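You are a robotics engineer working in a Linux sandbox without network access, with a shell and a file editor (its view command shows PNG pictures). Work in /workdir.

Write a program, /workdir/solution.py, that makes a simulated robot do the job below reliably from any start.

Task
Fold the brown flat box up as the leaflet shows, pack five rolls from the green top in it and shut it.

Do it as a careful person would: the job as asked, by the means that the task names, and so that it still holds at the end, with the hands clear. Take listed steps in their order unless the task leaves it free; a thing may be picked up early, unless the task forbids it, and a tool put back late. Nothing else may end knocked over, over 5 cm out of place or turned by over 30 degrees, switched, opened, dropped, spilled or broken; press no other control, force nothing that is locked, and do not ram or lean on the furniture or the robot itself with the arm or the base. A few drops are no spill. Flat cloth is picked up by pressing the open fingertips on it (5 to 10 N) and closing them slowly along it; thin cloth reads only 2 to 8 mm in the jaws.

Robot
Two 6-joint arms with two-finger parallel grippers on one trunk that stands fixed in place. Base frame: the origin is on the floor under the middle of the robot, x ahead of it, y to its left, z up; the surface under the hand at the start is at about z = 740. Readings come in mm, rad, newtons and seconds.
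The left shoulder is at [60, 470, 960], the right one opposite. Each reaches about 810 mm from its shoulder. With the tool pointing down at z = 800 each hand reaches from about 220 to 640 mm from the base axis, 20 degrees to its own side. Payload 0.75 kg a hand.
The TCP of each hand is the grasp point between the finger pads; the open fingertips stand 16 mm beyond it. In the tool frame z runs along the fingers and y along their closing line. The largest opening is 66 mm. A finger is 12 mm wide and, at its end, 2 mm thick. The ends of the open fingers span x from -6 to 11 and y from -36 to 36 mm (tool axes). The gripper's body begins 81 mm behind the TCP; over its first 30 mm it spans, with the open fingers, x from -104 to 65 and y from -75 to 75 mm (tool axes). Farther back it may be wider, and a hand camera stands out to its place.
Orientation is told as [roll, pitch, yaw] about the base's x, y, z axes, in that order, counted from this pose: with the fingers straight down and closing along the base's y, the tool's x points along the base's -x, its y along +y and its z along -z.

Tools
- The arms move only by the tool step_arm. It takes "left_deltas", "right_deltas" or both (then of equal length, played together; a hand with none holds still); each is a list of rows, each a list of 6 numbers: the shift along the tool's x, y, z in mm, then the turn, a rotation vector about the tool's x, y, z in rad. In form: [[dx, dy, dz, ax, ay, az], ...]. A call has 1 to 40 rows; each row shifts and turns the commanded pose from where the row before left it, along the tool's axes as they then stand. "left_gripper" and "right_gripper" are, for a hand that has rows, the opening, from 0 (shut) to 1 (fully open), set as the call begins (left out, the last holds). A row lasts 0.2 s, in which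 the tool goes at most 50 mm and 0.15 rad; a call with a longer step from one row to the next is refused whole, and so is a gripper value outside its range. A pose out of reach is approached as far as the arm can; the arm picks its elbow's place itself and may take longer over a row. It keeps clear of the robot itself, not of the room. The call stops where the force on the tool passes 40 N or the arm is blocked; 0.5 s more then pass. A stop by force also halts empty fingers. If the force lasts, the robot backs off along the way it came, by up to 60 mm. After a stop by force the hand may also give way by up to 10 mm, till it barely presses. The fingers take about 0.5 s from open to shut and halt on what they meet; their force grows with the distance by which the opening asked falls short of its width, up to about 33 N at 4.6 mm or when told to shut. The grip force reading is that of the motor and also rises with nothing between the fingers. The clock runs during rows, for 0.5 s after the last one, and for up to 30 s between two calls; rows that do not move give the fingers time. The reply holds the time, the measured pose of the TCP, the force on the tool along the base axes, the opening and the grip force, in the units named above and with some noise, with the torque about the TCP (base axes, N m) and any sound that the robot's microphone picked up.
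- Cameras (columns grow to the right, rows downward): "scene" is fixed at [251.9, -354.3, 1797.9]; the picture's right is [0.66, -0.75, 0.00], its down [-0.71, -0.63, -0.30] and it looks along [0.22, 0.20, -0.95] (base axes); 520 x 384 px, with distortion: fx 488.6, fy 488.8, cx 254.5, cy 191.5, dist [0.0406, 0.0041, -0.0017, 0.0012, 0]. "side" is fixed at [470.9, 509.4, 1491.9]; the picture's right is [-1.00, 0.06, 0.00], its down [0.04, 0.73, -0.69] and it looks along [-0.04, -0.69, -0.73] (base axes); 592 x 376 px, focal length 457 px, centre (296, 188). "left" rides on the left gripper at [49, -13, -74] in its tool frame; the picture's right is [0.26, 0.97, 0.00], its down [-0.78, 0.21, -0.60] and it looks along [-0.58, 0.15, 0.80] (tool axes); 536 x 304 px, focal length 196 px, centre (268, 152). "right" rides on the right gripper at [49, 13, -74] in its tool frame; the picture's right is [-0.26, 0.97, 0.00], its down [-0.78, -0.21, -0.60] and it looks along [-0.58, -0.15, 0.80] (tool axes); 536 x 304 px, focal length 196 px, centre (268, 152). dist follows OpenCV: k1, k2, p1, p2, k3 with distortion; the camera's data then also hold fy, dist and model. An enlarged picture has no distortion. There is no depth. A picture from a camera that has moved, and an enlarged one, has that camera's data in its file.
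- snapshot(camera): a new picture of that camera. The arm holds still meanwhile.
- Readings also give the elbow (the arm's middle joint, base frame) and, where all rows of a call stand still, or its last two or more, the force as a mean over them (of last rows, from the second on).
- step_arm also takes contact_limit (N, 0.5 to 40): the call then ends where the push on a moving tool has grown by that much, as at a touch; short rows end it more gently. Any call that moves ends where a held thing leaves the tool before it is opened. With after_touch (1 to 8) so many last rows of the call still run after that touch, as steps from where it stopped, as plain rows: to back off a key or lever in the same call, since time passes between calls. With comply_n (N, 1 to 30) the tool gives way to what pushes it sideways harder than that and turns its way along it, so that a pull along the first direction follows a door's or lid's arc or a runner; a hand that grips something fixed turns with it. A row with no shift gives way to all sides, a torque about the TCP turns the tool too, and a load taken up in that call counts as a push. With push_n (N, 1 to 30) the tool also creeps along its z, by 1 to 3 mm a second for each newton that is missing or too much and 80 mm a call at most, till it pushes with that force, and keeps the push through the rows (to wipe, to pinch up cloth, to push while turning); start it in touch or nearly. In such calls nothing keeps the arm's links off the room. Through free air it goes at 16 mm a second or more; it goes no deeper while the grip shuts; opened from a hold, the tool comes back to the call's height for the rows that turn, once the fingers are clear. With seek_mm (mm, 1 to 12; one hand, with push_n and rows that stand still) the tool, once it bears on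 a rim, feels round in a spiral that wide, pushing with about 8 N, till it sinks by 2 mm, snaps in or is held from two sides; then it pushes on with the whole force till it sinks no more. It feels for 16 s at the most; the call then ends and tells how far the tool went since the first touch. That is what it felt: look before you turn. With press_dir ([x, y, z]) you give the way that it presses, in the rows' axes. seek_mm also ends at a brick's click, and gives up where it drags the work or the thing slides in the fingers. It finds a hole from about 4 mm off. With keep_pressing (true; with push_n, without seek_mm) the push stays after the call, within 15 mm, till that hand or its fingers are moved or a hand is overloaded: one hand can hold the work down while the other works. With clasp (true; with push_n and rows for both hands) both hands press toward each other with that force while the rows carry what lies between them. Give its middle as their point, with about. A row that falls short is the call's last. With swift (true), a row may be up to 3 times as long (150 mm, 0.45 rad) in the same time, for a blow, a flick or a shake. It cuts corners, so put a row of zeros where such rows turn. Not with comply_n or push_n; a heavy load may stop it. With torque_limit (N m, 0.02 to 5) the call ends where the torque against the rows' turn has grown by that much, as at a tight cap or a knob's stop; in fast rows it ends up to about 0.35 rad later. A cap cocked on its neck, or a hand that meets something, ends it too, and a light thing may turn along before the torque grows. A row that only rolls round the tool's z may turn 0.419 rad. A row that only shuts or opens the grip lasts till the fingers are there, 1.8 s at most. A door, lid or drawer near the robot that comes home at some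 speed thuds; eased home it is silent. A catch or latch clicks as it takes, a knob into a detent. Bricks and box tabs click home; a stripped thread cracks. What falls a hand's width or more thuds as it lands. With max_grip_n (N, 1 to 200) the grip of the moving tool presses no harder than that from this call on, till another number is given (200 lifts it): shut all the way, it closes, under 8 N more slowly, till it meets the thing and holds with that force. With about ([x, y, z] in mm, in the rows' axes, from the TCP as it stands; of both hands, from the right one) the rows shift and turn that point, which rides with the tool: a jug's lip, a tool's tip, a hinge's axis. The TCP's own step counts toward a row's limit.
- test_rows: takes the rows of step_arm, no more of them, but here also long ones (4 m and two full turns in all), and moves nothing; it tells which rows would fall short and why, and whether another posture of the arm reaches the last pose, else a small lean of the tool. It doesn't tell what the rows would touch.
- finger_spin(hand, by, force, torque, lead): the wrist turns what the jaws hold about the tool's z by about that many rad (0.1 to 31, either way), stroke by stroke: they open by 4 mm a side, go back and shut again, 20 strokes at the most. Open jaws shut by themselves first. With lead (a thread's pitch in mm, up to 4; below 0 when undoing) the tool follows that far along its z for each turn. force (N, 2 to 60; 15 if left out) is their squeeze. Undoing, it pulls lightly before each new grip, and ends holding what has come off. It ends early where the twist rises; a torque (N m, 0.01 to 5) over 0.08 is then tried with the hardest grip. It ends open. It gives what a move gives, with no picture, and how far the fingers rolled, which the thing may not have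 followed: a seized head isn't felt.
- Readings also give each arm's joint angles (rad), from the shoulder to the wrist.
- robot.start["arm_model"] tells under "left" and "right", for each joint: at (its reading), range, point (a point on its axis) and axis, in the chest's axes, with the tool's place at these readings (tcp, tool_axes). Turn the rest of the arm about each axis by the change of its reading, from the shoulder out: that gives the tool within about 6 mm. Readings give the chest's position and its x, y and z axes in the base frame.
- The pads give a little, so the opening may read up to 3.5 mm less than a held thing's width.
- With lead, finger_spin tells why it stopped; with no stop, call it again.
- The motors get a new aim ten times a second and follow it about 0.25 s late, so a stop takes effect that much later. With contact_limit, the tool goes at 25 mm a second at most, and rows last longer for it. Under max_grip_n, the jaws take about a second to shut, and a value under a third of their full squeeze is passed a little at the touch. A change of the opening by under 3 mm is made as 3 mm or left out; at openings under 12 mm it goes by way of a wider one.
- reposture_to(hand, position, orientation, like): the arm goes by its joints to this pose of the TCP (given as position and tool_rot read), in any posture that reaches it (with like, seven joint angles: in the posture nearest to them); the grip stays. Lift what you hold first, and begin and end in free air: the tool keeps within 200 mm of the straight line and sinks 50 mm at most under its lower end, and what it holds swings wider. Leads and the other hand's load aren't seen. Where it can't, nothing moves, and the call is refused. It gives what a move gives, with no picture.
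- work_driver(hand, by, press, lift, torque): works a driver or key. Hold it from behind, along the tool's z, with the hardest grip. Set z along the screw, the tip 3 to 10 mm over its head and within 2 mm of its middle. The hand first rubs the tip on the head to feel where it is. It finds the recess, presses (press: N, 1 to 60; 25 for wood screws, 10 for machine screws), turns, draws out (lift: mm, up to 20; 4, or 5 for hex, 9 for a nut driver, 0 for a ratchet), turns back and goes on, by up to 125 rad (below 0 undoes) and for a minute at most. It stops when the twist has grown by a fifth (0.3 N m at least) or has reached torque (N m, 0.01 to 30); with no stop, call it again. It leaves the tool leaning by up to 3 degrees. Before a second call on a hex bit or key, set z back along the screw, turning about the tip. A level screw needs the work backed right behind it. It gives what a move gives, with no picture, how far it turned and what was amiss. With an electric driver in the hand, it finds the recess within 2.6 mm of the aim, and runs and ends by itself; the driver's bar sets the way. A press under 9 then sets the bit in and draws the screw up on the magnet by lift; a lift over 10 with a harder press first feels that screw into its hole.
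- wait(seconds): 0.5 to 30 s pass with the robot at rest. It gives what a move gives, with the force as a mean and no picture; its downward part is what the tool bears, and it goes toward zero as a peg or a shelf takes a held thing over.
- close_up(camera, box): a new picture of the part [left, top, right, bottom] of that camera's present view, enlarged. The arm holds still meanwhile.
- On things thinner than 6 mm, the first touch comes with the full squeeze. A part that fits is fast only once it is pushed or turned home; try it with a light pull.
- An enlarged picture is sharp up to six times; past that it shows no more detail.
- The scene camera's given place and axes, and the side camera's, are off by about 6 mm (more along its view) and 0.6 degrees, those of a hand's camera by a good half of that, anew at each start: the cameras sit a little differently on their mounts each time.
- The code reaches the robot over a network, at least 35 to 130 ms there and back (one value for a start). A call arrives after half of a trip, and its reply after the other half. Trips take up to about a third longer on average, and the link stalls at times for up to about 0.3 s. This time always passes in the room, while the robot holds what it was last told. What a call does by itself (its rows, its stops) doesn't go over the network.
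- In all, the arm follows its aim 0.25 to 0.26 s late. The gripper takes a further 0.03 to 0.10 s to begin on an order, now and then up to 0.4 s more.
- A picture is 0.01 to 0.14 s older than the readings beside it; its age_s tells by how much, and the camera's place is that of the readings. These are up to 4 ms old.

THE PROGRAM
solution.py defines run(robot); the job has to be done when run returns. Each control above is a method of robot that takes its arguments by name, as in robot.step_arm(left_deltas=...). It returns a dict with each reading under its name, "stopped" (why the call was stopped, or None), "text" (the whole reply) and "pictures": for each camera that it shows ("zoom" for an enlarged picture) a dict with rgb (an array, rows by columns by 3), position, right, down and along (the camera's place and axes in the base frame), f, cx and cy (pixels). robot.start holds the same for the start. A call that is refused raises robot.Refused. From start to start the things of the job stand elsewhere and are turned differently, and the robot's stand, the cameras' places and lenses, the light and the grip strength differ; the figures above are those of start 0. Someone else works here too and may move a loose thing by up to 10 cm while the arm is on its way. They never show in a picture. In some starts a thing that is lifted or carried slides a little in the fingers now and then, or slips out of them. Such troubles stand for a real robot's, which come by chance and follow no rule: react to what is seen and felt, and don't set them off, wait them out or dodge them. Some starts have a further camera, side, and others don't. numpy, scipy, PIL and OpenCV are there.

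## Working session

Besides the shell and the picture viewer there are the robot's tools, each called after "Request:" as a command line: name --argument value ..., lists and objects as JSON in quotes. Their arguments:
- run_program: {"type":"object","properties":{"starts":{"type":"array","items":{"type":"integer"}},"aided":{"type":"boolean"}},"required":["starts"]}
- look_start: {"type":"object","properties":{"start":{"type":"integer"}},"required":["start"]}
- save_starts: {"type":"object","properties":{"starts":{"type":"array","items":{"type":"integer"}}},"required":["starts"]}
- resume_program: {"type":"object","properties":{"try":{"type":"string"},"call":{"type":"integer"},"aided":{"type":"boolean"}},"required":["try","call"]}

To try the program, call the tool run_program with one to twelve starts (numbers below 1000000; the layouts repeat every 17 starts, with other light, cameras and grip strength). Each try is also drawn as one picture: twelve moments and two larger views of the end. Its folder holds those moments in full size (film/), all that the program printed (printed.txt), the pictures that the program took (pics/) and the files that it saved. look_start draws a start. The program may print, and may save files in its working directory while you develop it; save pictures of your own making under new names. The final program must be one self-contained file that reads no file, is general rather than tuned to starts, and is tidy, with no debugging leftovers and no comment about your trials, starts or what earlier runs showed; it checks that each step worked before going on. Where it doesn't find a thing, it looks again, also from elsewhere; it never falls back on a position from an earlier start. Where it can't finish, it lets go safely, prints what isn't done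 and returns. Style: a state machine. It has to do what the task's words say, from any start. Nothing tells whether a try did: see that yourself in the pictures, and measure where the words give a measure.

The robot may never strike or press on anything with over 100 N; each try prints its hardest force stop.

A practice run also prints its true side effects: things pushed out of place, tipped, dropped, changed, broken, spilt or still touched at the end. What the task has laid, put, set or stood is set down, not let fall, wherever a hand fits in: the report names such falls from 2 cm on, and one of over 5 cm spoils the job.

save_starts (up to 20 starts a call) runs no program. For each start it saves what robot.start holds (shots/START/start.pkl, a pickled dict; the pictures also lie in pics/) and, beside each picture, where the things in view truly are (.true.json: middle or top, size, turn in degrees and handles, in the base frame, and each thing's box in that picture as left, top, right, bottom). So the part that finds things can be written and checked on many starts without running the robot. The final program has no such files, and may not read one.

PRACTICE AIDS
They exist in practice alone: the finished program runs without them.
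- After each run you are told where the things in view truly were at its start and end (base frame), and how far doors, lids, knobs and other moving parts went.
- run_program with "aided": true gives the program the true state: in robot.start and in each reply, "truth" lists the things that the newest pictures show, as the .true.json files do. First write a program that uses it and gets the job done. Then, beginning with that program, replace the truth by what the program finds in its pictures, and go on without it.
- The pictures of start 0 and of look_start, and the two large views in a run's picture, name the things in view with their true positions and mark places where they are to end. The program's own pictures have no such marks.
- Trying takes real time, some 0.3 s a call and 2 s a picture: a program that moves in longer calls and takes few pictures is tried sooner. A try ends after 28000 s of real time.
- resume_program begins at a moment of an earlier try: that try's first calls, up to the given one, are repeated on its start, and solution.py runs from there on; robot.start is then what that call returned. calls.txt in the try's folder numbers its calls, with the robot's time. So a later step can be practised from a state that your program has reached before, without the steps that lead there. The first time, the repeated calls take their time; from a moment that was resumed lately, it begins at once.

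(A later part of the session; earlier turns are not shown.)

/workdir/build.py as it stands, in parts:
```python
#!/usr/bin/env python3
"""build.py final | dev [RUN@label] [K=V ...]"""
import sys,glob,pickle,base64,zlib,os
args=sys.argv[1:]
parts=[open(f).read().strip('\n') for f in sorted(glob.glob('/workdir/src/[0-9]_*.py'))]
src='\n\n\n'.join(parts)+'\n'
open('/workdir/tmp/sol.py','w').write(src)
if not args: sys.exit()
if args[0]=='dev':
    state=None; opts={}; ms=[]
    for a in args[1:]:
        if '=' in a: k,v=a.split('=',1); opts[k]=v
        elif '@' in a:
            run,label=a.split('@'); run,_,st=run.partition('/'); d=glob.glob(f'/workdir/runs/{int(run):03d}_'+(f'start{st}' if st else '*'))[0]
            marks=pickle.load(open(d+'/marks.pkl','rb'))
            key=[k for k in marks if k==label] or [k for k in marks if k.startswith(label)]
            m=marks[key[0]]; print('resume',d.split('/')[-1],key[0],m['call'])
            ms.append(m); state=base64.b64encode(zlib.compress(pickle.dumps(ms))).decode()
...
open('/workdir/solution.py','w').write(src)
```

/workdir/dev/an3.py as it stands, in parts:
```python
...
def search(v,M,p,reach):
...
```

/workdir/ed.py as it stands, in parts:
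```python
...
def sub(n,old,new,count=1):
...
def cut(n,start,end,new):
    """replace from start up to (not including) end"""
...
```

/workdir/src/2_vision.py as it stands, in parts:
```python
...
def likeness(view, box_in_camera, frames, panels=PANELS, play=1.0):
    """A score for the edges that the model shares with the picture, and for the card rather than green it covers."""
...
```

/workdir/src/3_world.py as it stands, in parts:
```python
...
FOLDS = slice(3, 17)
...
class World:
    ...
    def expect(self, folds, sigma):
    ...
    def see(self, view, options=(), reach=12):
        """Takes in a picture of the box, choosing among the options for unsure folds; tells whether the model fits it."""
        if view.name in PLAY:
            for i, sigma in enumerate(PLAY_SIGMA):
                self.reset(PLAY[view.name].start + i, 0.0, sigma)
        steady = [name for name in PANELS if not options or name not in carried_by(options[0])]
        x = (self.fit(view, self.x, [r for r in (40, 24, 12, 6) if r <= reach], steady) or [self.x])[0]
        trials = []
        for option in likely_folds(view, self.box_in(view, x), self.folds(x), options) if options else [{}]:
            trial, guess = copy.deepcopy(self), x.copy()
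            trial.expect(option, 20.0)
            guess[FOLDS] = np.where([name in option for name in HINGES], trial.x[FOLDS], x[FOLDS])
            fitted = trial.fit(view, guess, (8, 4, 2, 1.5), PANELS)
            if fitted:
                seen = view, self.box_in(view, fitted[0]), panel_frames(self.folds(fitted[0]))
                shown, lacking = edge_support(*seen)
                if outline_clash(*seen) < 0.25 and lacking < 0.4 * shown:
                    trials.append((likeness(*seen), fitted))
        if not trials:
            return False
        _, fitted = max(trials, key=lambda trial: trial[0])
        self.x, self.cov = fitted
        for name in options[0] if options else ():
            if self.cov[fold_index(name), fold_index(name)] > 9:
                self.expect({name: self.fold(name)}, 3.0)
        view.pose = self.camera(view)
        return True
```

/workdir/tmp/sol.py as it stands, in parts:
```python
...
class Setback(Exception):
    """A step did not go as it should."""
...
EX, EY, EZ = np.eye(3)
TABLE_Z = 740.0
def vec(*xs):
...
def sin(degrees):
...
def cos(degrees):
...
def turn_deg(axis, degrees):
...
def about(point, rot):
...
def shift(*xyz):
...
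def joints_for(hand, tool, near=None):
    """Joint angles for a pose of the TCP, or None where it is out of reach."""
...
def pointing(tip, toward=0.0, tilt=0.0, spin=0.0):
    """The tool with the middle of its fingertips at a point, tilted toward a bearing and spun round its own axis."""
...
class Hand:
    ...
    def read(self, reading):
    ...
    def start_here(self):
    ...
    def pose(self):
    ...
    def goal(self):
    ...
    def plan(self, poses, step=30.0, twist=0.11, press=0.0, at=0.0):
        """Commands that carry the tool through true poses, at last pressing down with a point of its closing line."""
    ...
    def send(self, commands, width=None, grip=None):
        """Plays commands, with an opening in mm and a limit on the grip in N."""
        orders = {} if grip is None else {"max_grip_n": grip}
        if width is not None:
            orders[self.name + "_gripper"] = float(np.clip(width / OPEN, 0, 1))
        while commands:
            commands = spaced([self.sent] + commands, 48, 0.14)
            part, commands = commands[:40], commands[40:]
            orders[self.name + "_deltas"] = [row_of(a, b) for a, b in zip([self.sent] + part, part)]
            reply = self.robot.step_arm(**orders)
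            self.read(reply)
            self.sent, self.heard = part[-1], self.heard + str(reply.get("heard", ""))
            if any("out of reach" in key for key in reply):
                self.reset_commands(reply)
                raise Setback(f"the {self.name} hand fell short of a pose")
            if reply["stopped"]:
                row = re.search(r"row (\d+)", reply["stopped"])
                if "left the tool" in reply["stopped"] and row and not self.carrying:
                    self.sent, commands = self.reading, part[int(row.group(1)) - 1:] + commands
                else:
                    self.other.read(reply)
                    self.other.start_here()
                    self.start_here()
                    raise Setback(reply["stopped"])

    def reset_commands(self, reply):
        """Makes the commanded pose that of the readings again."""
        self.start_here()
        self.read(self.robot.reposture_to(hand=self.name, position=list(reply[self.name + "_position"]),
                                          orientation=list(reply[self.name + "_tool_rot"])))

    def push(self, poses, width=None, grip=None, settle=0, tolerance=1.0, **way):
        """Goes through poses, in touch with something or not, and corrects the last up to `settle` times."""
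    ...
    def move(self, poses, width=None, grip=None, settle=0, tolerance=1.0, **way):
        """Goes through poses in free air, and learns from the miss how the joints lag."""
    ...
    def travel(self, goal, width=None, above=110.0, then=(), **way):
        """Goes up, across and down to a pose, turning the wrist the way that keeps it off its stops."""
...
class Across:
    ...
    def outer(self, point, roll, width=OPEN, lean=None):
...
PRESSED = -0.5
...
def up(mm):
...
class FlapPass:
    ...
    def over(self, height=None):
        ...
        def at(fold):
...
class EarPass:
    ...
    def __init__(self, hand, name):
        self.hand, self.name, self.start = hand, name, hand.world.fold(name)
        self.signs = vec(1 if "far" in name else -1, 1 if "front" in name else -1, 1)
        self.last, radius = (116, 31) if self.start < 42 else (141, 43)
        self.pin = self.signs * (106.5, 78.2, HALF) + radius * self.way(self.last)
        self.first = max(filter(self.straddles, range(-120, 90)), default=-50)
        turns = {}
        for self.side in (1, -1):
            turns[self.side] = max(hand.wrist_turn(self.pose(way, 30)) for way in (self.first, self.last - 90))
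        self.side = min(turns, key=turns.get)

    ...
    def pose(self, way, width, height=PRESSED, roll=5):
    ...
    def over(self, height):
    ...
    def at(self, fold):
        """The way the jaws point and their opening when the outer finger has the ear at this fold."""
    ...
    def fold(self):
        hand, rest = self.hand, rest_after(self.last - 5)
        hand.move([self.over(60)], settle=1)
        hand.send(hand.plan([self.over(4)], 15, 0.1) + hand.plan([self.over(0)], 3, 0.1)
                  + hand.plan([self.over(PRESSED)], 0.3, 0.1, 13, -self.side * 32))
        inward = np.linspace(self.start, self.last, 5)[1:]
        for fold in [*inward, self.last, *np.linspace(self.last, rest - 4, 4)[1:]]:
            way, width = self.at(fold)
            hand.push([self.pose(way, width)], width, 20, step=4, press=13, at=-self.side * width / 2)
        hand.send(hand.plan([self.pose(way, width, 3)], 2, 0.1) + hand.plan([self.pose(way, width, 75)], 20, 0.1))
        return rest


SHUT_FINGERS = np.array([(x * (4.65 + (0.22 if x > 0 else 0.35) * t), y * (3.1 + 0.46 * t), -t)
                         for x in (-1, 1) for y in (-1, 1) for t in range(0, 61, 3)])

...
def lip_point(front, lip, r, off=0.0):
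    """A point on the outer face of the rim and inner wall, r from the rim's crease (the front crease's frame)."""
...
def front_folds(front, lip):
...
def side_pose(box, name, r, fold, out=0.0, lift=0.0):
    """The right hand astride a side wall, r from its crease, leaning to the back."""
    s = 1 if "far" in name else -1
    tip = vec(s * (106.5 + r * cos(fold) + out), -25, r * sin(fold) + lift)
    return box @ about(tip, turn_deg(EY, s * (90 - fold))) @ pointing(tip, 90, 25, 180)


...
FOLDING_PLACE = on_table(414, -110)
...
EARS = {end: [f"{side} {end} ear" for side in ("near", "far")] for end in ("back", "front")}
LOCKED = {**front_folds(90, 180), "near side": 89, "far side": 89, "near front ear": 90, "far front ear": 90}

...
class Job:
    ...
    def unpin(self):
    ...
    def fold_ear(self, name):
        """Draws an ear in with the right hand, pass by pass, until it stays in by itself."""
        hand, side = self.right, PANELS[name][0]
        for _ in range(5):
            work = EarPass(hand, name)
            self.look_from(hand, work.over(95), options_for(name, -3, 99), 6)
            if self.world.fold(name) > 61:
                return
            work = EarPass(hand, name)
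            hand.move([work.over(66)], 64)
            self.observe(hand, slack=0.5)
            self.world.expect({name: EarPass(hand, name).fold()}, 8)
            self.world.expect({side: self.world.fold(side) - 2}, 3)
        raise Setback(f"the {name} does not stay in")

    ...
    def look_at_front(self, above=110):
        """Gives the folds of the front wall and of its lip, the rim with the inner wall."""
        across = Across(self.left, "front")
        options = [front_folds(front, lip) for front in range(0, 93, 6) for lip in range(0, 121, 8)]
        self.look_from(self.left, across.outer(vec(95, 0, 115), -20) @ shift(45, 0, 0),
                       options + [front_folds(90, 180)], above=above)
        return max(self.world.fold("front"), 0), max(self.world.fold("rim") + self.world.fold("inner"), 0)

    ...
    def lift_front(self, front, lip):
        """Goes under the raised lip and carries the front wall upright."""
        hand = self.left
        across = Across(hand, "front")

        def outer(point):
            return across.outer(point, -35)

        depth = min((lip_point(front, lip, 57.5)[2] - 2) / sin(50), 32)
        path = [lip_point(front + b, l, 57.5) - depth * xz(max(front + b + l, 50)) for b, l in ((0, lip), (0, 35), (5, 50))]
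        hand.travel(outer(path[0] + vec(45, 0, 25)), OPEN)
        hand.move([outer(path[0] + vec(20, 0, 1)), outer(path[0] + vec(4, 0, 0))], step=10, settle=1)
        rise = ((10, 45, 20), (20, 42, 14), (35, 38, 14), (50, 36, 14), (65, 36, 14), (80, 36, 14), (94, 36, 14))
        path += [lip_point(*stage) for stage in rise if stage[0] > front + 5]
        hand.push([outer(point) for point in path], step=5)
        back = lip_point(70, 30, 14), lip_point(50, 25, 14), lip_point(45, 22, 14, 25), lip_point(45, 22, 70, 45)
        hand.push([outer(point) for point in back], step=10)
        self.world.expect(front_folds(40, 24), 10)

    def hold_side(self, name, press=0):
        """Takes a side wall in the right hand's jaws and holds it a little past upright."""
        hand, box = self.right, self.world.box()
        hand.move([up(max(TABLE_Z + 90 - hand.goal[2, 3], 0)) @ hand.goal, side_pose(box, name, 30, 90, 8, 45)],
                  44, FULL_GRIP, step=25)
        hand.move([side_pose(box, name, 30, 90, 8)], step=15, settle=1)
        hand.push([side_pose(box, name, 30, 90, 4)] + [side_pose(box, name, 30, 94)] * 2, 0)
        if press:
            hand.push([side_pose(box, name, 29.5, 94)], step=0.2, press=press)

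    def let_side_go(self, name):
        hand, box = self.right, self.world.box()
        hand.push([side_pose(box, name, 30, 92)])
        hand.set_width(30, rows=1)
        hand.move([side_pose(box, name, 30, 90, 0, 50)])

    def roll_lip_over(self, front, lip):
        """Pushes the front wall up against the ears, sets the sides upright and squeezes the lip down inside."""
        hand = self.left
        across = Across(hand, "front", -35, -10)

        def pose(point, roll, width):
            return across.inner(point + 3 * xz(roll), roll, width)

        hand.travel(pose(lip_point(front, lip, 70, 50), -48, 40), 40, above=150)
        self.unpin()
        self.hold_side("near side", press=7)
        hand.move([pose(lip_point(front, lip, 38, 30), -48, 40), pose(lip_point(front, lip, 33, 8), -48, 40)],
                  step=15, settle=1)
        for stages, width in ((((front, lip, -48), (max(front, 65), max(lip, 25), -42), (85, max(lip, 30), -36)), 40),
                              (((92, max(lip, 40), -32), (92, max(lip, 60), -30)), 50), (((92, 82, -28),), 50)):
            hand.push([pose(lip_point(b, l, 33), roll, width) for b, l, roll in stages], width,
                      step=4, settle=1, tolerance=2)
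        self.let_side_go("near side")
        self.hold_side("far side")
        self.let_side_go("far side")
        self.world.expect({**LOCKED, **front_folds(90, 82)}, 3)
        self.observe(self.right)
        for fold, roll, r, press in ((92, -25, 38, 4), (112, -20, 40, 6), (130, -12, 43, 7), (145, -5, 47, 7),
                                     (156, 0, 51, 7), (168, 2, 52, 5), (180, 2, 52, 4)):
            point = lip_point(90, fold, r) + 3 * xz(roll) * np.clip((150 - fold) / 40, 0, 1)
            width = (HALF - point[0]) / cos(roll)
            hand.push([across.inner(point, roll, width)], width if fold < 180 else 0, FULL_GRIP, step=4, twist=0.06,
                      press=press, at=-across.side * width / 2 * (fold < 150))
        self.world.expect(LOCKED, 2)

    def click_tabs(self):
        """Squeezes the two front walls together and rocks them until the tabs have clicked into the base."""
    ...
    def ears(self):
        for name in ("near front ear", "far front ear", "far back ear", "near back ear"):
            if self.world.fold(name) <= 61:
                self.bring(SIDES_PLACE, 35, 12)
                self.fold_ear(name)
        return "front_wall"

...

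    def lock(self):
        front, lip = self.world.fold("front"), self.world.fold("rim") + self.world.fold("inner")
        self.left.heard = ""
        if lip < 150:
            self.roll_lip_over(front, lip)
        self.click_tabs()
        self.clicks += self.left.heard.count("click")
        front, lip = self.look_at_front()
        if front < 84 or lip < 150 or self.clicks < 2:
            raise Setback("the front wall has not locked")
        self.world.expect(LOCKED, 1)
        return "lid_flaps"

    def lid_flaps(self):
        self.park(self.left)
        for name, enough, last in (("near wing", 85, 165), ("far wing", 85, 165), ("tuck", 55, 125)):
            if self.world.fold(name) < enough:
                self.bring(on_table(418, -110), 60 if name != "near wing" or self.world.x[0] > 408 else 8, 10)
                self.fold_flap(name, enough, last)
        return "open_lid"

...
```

```bash
cd /workdir; cat dev/e22.py | cut -c1-220 | head -50; cat dev/e21.py | cut -c1-220 | head -40; for r in 041 042 043 044 045 046 047; do echo "== $r"; tail -n 4 runs/${r}_start2/log.txt 2>/dev/null| cut -c1-200; done
```

```text
from e21 import *
def click(rig,u,z=8):
    use('left'); A=rig.arms[h]
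    H=place(rig,'front'); s=best_sign(A,H); H=H@shift(0,u*np.sign(H[0,1]),0)
    lean=max((-10,10),key=lambda l:jaws(H,(0,0,0),0,0,s,l)[0,2])
    T=lambda l:tell(rig,l+' '+angles3(rig),H,s,'front','left')
    def pose(w,z,a=1,mid=-5): return jaws(H,vec(mid-w/2,0,z),a,w,s,lean)
    rig.move(h,pose(36,70),36,max_grip_n=200); rig.move(h,pose(36,z),step=15,settle=1); T('down')
    for k in range(1):
        rig.grip(h,0,rows=3); T('shut')
    rig.grip(h,30,rows=2); T('open'); rig.move(h,pose(30,70)); T('up')
def press_rim(rig,u):
    use('left'); A=rig.arms[h]
    H=place(rig,'front'); s=best_sign(A,H); H=H@shift(0,u*np.sign(H[0,1]),0)
    lean=max((-15,15),key=lambda l:jaws(H,(0,0,0),0,0,s,l)[0,2])
    T=lambda l:tell(rig,l+' '+angles3(rig),H,s,'front','left')
    def pose(z): return jaws(H,vec(-5,0,z),0,0,s,lean)
    rig.move(h,pose(70),0,max_grip_n=200); relook(rig); rig.move(h,pose(62),step=15,settle=2); T('over')
    rig.move(h,pose(57),step=3,free=False); T('touch')
    for P in (4,8,12,18,24):
        rig.move(h,pose(55-P/10),press=P,step=0.5); T(f'press{P}')
    print(rig.reply.keys())
    rig.move(h,pose(55),step=0.5); T('release')
    rig.move(h,pose(70)); T('up')
def click2(rig,u,z=8):
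    use('left'); A=rig.arms[h]
    H=place(rig,'front'); s=best_sign(A,H); H=H@shift(0,u*np.sign(H[0,1]),0)
    lean=max((-10,10),key=lambda l:jaws(H,(0,0,0),0,0,s,l)[0,2])
    def T(l):
        tell(rig,l+' '+angles3(rig),H,s,'front','left'); print('   ',{k:v for k,v in rig.reply.items() if k not in KEYS})
    KEYS=set(rig.reply)
    def pose(w,z,a=1,mid=-5): return jaws(H,vec(mid-w/2,0,z),a,w,s,lean)
    rig.move(h,pose(36,70),36,max_grip_n=200); rig.move(h,pose(36,z),step=15,settle=1); T('down')
    rig.grip(h,0,rows=3); T('shut')
    for n in (12,7,4,2,1):
        rig.grip(h,0,rows=5,max_grip_n=n); T(f'n{n}')
    rig.grip(h,30,rows=2); T('open')
    for n in (2,4,7):
        rig.grip(h,0,rows=5,max_grip_n=n); T(f'n{n}')
        rig.move(h,pose(10,z-4),step=1,free=False); T('down')
        rig.grip(h,20,rows=2); rig.move(h,pose(10,z),free=False); T('open')
    rig.move(h,pose(30,70)); T('up')
def click3(rig,hand,u,z=30,rolls=(-6,0,6,12,18,24),ln=10):
    use(hand); A=rig.arms[h]
    H=place(rig,'front'); s=best_sign(A,H); H=H@shift(0,u*np.sign(H[0,1]),0)
    lean=max((-ln,ln),key=lambda l:jaws(H,(0,0,0),0,0,s,l)[0,2])
    def T(l):
        tell(rig,l+' '+angles3(rig),H,s,'front',hand); print('   ',{k:v for k,v in rig.reply.items() if k not in KEYS and 'joints allow' not in k})
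    KEYS=set(rig.reply)
    def pose(w,z,a=0,mid=-3.5): return jaws(H,vec(mid,0,z)-w/2*xz(a),a,w,s,lean)
from front2 import *
def tuck_in(rig,u=-35):
    use('left'); A=rig.arms[h]
    H=place(rig,'front'); s=best_sign(A,H); H=H@shift(0,u*np.sign(H[0,1]),0)
    lean=max((-10,10),key=lambda l:jaws(H,(0,0,0),0,0,s,l)[0,2])
    T=lambda l:tell(rig,l+' '+angles3(rig),H,s,'front','left')
    for l,a,r,P in ((92,-25,38,4),(112,-20,40,6),(130,-12,43,7),(145,-5,47,7),(156,0,51,7),(168,2,52,5),(180,2,52,4)):
        p=lip_point(90,l,r); p=p+3*xz(a)*np.clip((150-l)/40,0,1); w=(1.35-p[0])/cos(a)
        rig.move(h,jaws(H,p,a,w,s,lean),w if l<180 else 0,step=4,twist=0.06,free=False,press=P,at=-s*w/2*(l<150),max_grip_n=200); T(f'l{l:.0f} w{w:.0f} p{p[0]:.0f},{p[2]:.0f}')
    print(rig.reply['text'][-300:])
    rig.grip(h,14,rows=2); T('open'); rig.grip(h,30,rows=1); T('open'); rig.move(h,shift(0,0,70)@A.pose); T('up'); sync(rig)
== 041
== 042
== 043
== 044
== 045
== 046
== 047
```

```bash
cd /workdir; python3 - <<'E'
from ed import *
# stops
cut(4,'''            if reply["stopped"]:
                row''','''    def reset_commands''','''            if reply["stopped"]:
                row, kept = re.search(r"row (\\d+)", reply["stopped"]), self.other.sent
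                self.other.read(reply)
                self.sent, self.other.sent = self.reading, self.other.reading
                if not ("left the tool" in reply["stopped"] and row) or self.carrying:
                    self.other.start_here()
                    self.start_here()
                    raise Setback(reply["stopped"])
                commands = part[int(row.group(1)) - 1:] + commands
                if self.other.press or self.other.width < 20:
                    self.other.send([kept])

''')
# ears
cut(5,'''        hand.send(hand.plan([self.over(4)], 15''','''SHUT_FINGERS =''','''        hand.send(hand.plan([self.over(4)], 15, 0.1) + hand.plan([self.over(0)], 3, 0.1)
                  + hand.plan([self.over(PRESSED)], 0.3, 0.1, 11, -self.side * 32))
        press = 13
        for fold in [*np.linspace(self.start, self.last, 5)[1:], self.last, *np.linspace(self.last, rest - 4, 4)[1:]]:
            way, width = self.at(fold)
            press = max(press - max(hand.force - 22, 0) / 2, 5)
            hand.push([self.pose(way, width)], width, 20, step=4, press=press, at=-self.side * width / 2)
        hand.send(hand.plan([self.pose(way, width, 3)], 2, 0.1) + hand.plan([self.pose(way, width, 75)], 20, 0.1))
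        return rest


''')
sub(5,'(116, 31) if self.start < 42','(119, 31) if self.start < 36')
sub(6,'self.world.fold(name) > 61:','self.world.fold(name) > EAR_IN:')
sub(6,'self.world.fold(name) <= 61:','self.world.fold(name) <= EAR_IN:')
sub(6,'LOCKED = {','EAR_IN = 54\nLOCKED = {')
# prior on options
sub(3,'trials.append((likeness(*seen), fitted))','''surprise = np.minimum(((fitted[0] - self.x)[FOLDS] / 15) ** 2, 10).sum()
                    trials.append((likeness(*seen) - surprise, fitted))''')
sub(6,'across.outer(vec(95, 0, 115), -20) @ shift(45, 0, 0)','across.outer(vec(75, 0, 120), -5) @ shift(45, 0, 0)')
cut(6,'    def hold_side(','    def let_side_go','''    def hold_side(self, name, fold):
        """Takes a side wall in the right hand's jaws and holds it at a fold."""
        hand, box = self.right, self.world.box()
        out = 0.3 * max(fold - self.world.fold(name), 0)
        hand.move([up(max(TABLE_Z + 90 - hand.goal[2, 3], 0)) @ hand.goal, side_pose(box, name, 30, fold, out, 50)],
                  44, FULL_GRIP, step=25)
        hand.move([side_pose(box, name, 30, fold, out)], step=15, settle=1)
        hand.push([side_pose(box, name, 30, fold, out / 2)] + [side_pose(box, name, 30, fold)] * 2, 0)

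''')
cut(6,'''        hand.travel(pose(lip_point(front, lip, 70, 50)''','''        self.let_side_go("near side")''','''        def fold_to(stages, width):
            hand.push([pose(lip_point(b, l, 33), roll, width) for b, l, roll in stages], width,
                      step=4, settle=1, tolerance=2)

        hand.travel(pose(vec(150, 0, 30), -48, 40), 40, above=150)
        self.unpin()
        box, leaning = self.world.box(), min(self.world.fold("near side"), 90)
        self.hold_side("near side", leaning)
        self.right.push([side_pose(box, "near side", 29.5, leaning)], step=0.2, press=7)
        hand.move([pose(vec(125, 0, 20), -48, 40)], step=15, settle=1)
        hand.push([pose(lip_point(front - 18, lip, 33, 6), -48, 40)], step=8)
        fold_to(((front, lip, -48), (max(front, 65), max(lip, 25), -42), (88, max(lip, 30), -36)), 40)
        self.right.push([side_pose(box, "near side", 29.5, fold) for fold in np.linspace(leaning, 94, 5)], press=7)
        fold_to(((92, max(lip, 40), -32), (92, max(lip, 60), -30)), 50)
        fold_to(((92, 82, -28),), 50)
''')
sub(6,'self.hold_side("far side")','self.hold_side("far side", 94)')
sub(6,'''        self.world.expect(front_folds(40, 24), 10)
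''','''        self.world.expect(front_folds(40, 24), 10)
        self.world.expect({name: self.world.fold(name) - 5 for name in ("near side", "far side")}, 6)
''')
E
./build.py; python3 mock.py 1 2 7 2>&1 | tail -20; python3 tmp/t4.py '067*' bad
```

```text
1 calls 529; 2 calls 514; 7 calls 498; 
fold:1074 joint jump 0.81 in 1,2,7
hold_side:1505 joint jump 0.83 in 1,2,7
hold_side:1507 joint jump 1.46 in 1,2,7
roll_lip_over:1536 joint jump 1.23 in 1,2,7
sweep_ear:1449 bodies nearer than 175 by 16.39 in 1,2,7
sweep_ear:1450 bodies nearer than 175 by 18.54 in 1,2,7
sweep_ear:1452 bodies nearer than 175 by 16.39 in 1,2,7
067_start2 248 fold_ear:1399 True sup [142.   5.] clash 0.02 [-0. -0.] {'near front ear': (66, 61)}
067_start2 352 look_at_front:1426 True sup [168.   1.] clash 0.09 [ 2.5 -4.3] {'rim': (12, 18)}
067_start2 359 look_at_front:1426 True sup [183.   4.] clash 0.06 [-0.1 -0. ] {'front': (12, 42), 'rim': (49, 19), 'inner': (21, 3)}
067_start2 385 roll_lip_over:1504 False sup [ 90. 102.] clash 0.89 [0. 0.] {'front': (90, 44), 'rim': (62, 18), 'inner': (20, 3), 'far side': (89, 76), 'far front ear': (90, 73), 'near side': (89, 73), 'near front ear': (90, 71)}
067_start2 406 locate:1242 False sup [108.  25.] clash 0.68 [0. 0.] {}
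84 looks 5 bad 27 s; median misfit, count [  6.2 129.5]
(np.float64(0.09), '067_start1', 253, 'fold_flap:1376')
(np.float64(0.09), '067_start2', 217, 'fold_flap:1376')
(np.float64(0.09), '067_start2', 300, 'fold_ear:1399')
(np.float64(0.12), '067_start2', 282, 'fold_ear:1399')
(np.float64(0.17), '067_start2', 332, 'lift_lip:1435')
1.0
```

```bash
cd /workdir; python3 - <<'E'
from ed import *
sub(5,'''@ pointing(tip, 90, 25, 180)''','''@ pointing(tip, 90, np.interp(fold, (65, 90), (0, 23)), 180)''')
E
./build.py; python3 mock.py 1 2 7 2>&1 | tail -20; ./build.py dev truth=1 setbacks=2 stop=lid_flaps
```

```text
1 calls 529; 2 calls 514; 7 calls 498; 
fold:1074 joint jump 0.81 in 1,2,7
hold_side:1505 joint6 over -0.0 in 1,2,7
hold_side:1507 joint6 over 0.08 in 1,2,7
hold_side:1507 joint jump 6.24 in 1,2,7
hold_side:1508 joint6 over 0.03 in 1,2,7
roll_lip_over:1532 joint6 over 0.03 in 1,2,7
roll_lip_over:1536 joint6 over 0.03 in 1,2,7
roll_lip_over:1536 joint jump 6.13 in 1,2,7
sweep_ear:1449 bodies nearer than 175 by 16.39 in 1,2,7
sweep_ear:1450 bodies nearer than 175 by 18.54 in 1,2,7
sweep_ear:1452 bodies nearer than 175 by 16.39 in 1,2,7
```

```bash
cd /workdir; grep -n "LIM\|over" mock.py | head; cat > tmp/t7.py <<'E'
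import sys; sys.path.insert(0,'/workdir/tmp')
from sol import *
np.set_printoptions(linewidth=200,suppress=True,precision=2)
box=FOLDING_PLACE
for spin in (180,0):
 for back in (0,10,23):
  for fold in (62,70,78,94):
    tip=vec(-(106.5+30*cos(fold)),-25,30*sin(fold))
    p=box@about(tip,turn_deg(EY,-(90-fold)))@pointing(tip,90,back,spin)
    print(spin,back,fold,joints_for('right',p)[3:])
E
python3 tmp/t7.py
```

```text
6:LIM=np.array([[-3.05,3.05],[-1.81,1.2217],[0.035,3.1],[-3.05,3.05],[-1.83,2.19],[-3.05,3.05]])
28:                over=max(LIM[j,0]-q[j],q[j]-LIM[j,1])
29:                if over>-0.005: s.note(f'joint{j+1} over',over)
180 0 62 [-0.88  0.6  -2.79]
180 0 70 [-0.58  0.6  -3.13]
180 0 78 [-0.3   0.65  2.84]
180 0 94 [0.07 0.87 2.42]
180 10 62 [-1.2   0.38 -2.51]
180 10 70 [-0.68  0.34 -3.07]
180 10 78 [-0.19  0.4   2.7 ]
180 10 94 [0.27 0.69 2.22]
180 23 62 [-2.36  0.26 -1.43]
180 23 70 [-2.39  0.06 -1.43]
180 23 78 [0.74 0.14 1.71]
180 23 94 [0.72 0.52 1.73]
0 0 62 [-0.86  0.61  0.35]
0 0 70 [-0.57  0.61  0.01]
0 0 78 [-0.3   0.66 -0.3 ]
0 0 94 [ 0.07  0.88 -0.71]
0 10 62 [-1.17  0.39  0.6 ]
0 10 70 [-0.66  0.35  0.06]
0 10 78 [-0.19  0.42 -0.44]
0 10 94 [ 0.26  0.7  -0.91]
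0 23 62 [-2.3   0.26  1.66]
0 23 70 [-2.14  0.05  1.46]
0 23 78 [ 0.66  0.15 -1.35]
0 23 94 [ 0.7   0.53 -1.38]
```

```bash
cd /workdir; python3 - <<'E'
from ed import *
sub(5,'''@ pointing(tip, 90, np.interp(fold, (65, 90), (0, 23)), 180)''','''@ pointing(tip, 90, 25, 180)''')
cut(6,'    def hold_side(','    def let_side_go','''    def hold_side(self, name, press=0):
        """Takes a side wall in the right hand's jaws and holds it a little past upright."""
        hand, box = self.right, self.world.box()
        hand.move([up(max(TABLE_Z + 90 - hand.goal[2, 3], 0)) @ hand.goal, side_pose(box, name, 30, 90, 9, 45)],
                  48, FULL_GRIP, step=25)
        hand.move([side_pose(box, name, 30, 90, 9)], step=15, settle=1)
        hand.push([side_pose(box, name, 30, 90, 4)] + [side_pose(box, name, 30, 94)] * 2, 0)
        if press:
            hand.push([side_pose(box, name, 29.5, 94)], step=0.2, press=press)

''')
cut(6,'''        hand.travel(pose(vec(150, 0, 30)''','''        fold_to(((92, max(lip, 40), -32)''','''        hand.travel(pose(vec(140, 0, 45), -42, 4), 4, above=150)
        self.unpin()
        self.hold_side("near side", press=7)
        hand.move([pose(vec(122, 0, 22), -42, 4)], step=15, settle=1)
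        hand.push([pose(vec(90, 0, 24), -42, 4), pose(lip_point(30, lip, 33), -42, 4)], step=6)
        fold_to(((45, lip, -44), (65, max(lip, 25), -42), (85, max(lip, 30), -36)), 4)
''')
sub(6,'self.hold_side("far side", 94)','self.hold_side("far side")')
sub(6,'def roll_lip_over(self, front, lip):','def roll_lip_over(self, lip):')
sub(6,'self.roll_lip_over(front, lip)','self.roll_lip_over(lip)')
cut(6,'    def lock(self):','    def lid_flaps','''    def lock(self):
        lip = self.world.fold("rim") + self.world.fold("inner")
        self.left.heard = ""
        if lip < 150:
            self.roll_lip_over(lip)
        self.click_tabs()
        self.clicks += self.left.heard.count("click")
        front, lip = self.look_at_front()
        if front < 84 or lip < 150 or self.clicks < 2:
            raise Setback("the front wall has not locked")
        self.world.expect(LOCKED, 1)
        return "lid_flaps"

''')
E
./build.py; python3 mock.py 1 2 7 2>&1 | tail -20; ./build.py dev truth=1 setbacks=0 stop=lid_flaps
```

```text
1 calls 528; 2 calls 513; 7 calls 497; 
fold:1074 joint jump 0.81 in 1,2,7
sweep_ear:1449 bodies nearer than 175 by 16.39 in 1,2,7
sweep_ear:1450 bodies nearer than 175 by 18.54 in 1,2,7
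sweep_ear:1452 bodies nearer than 175 by 16.39 in 1,2,7
```

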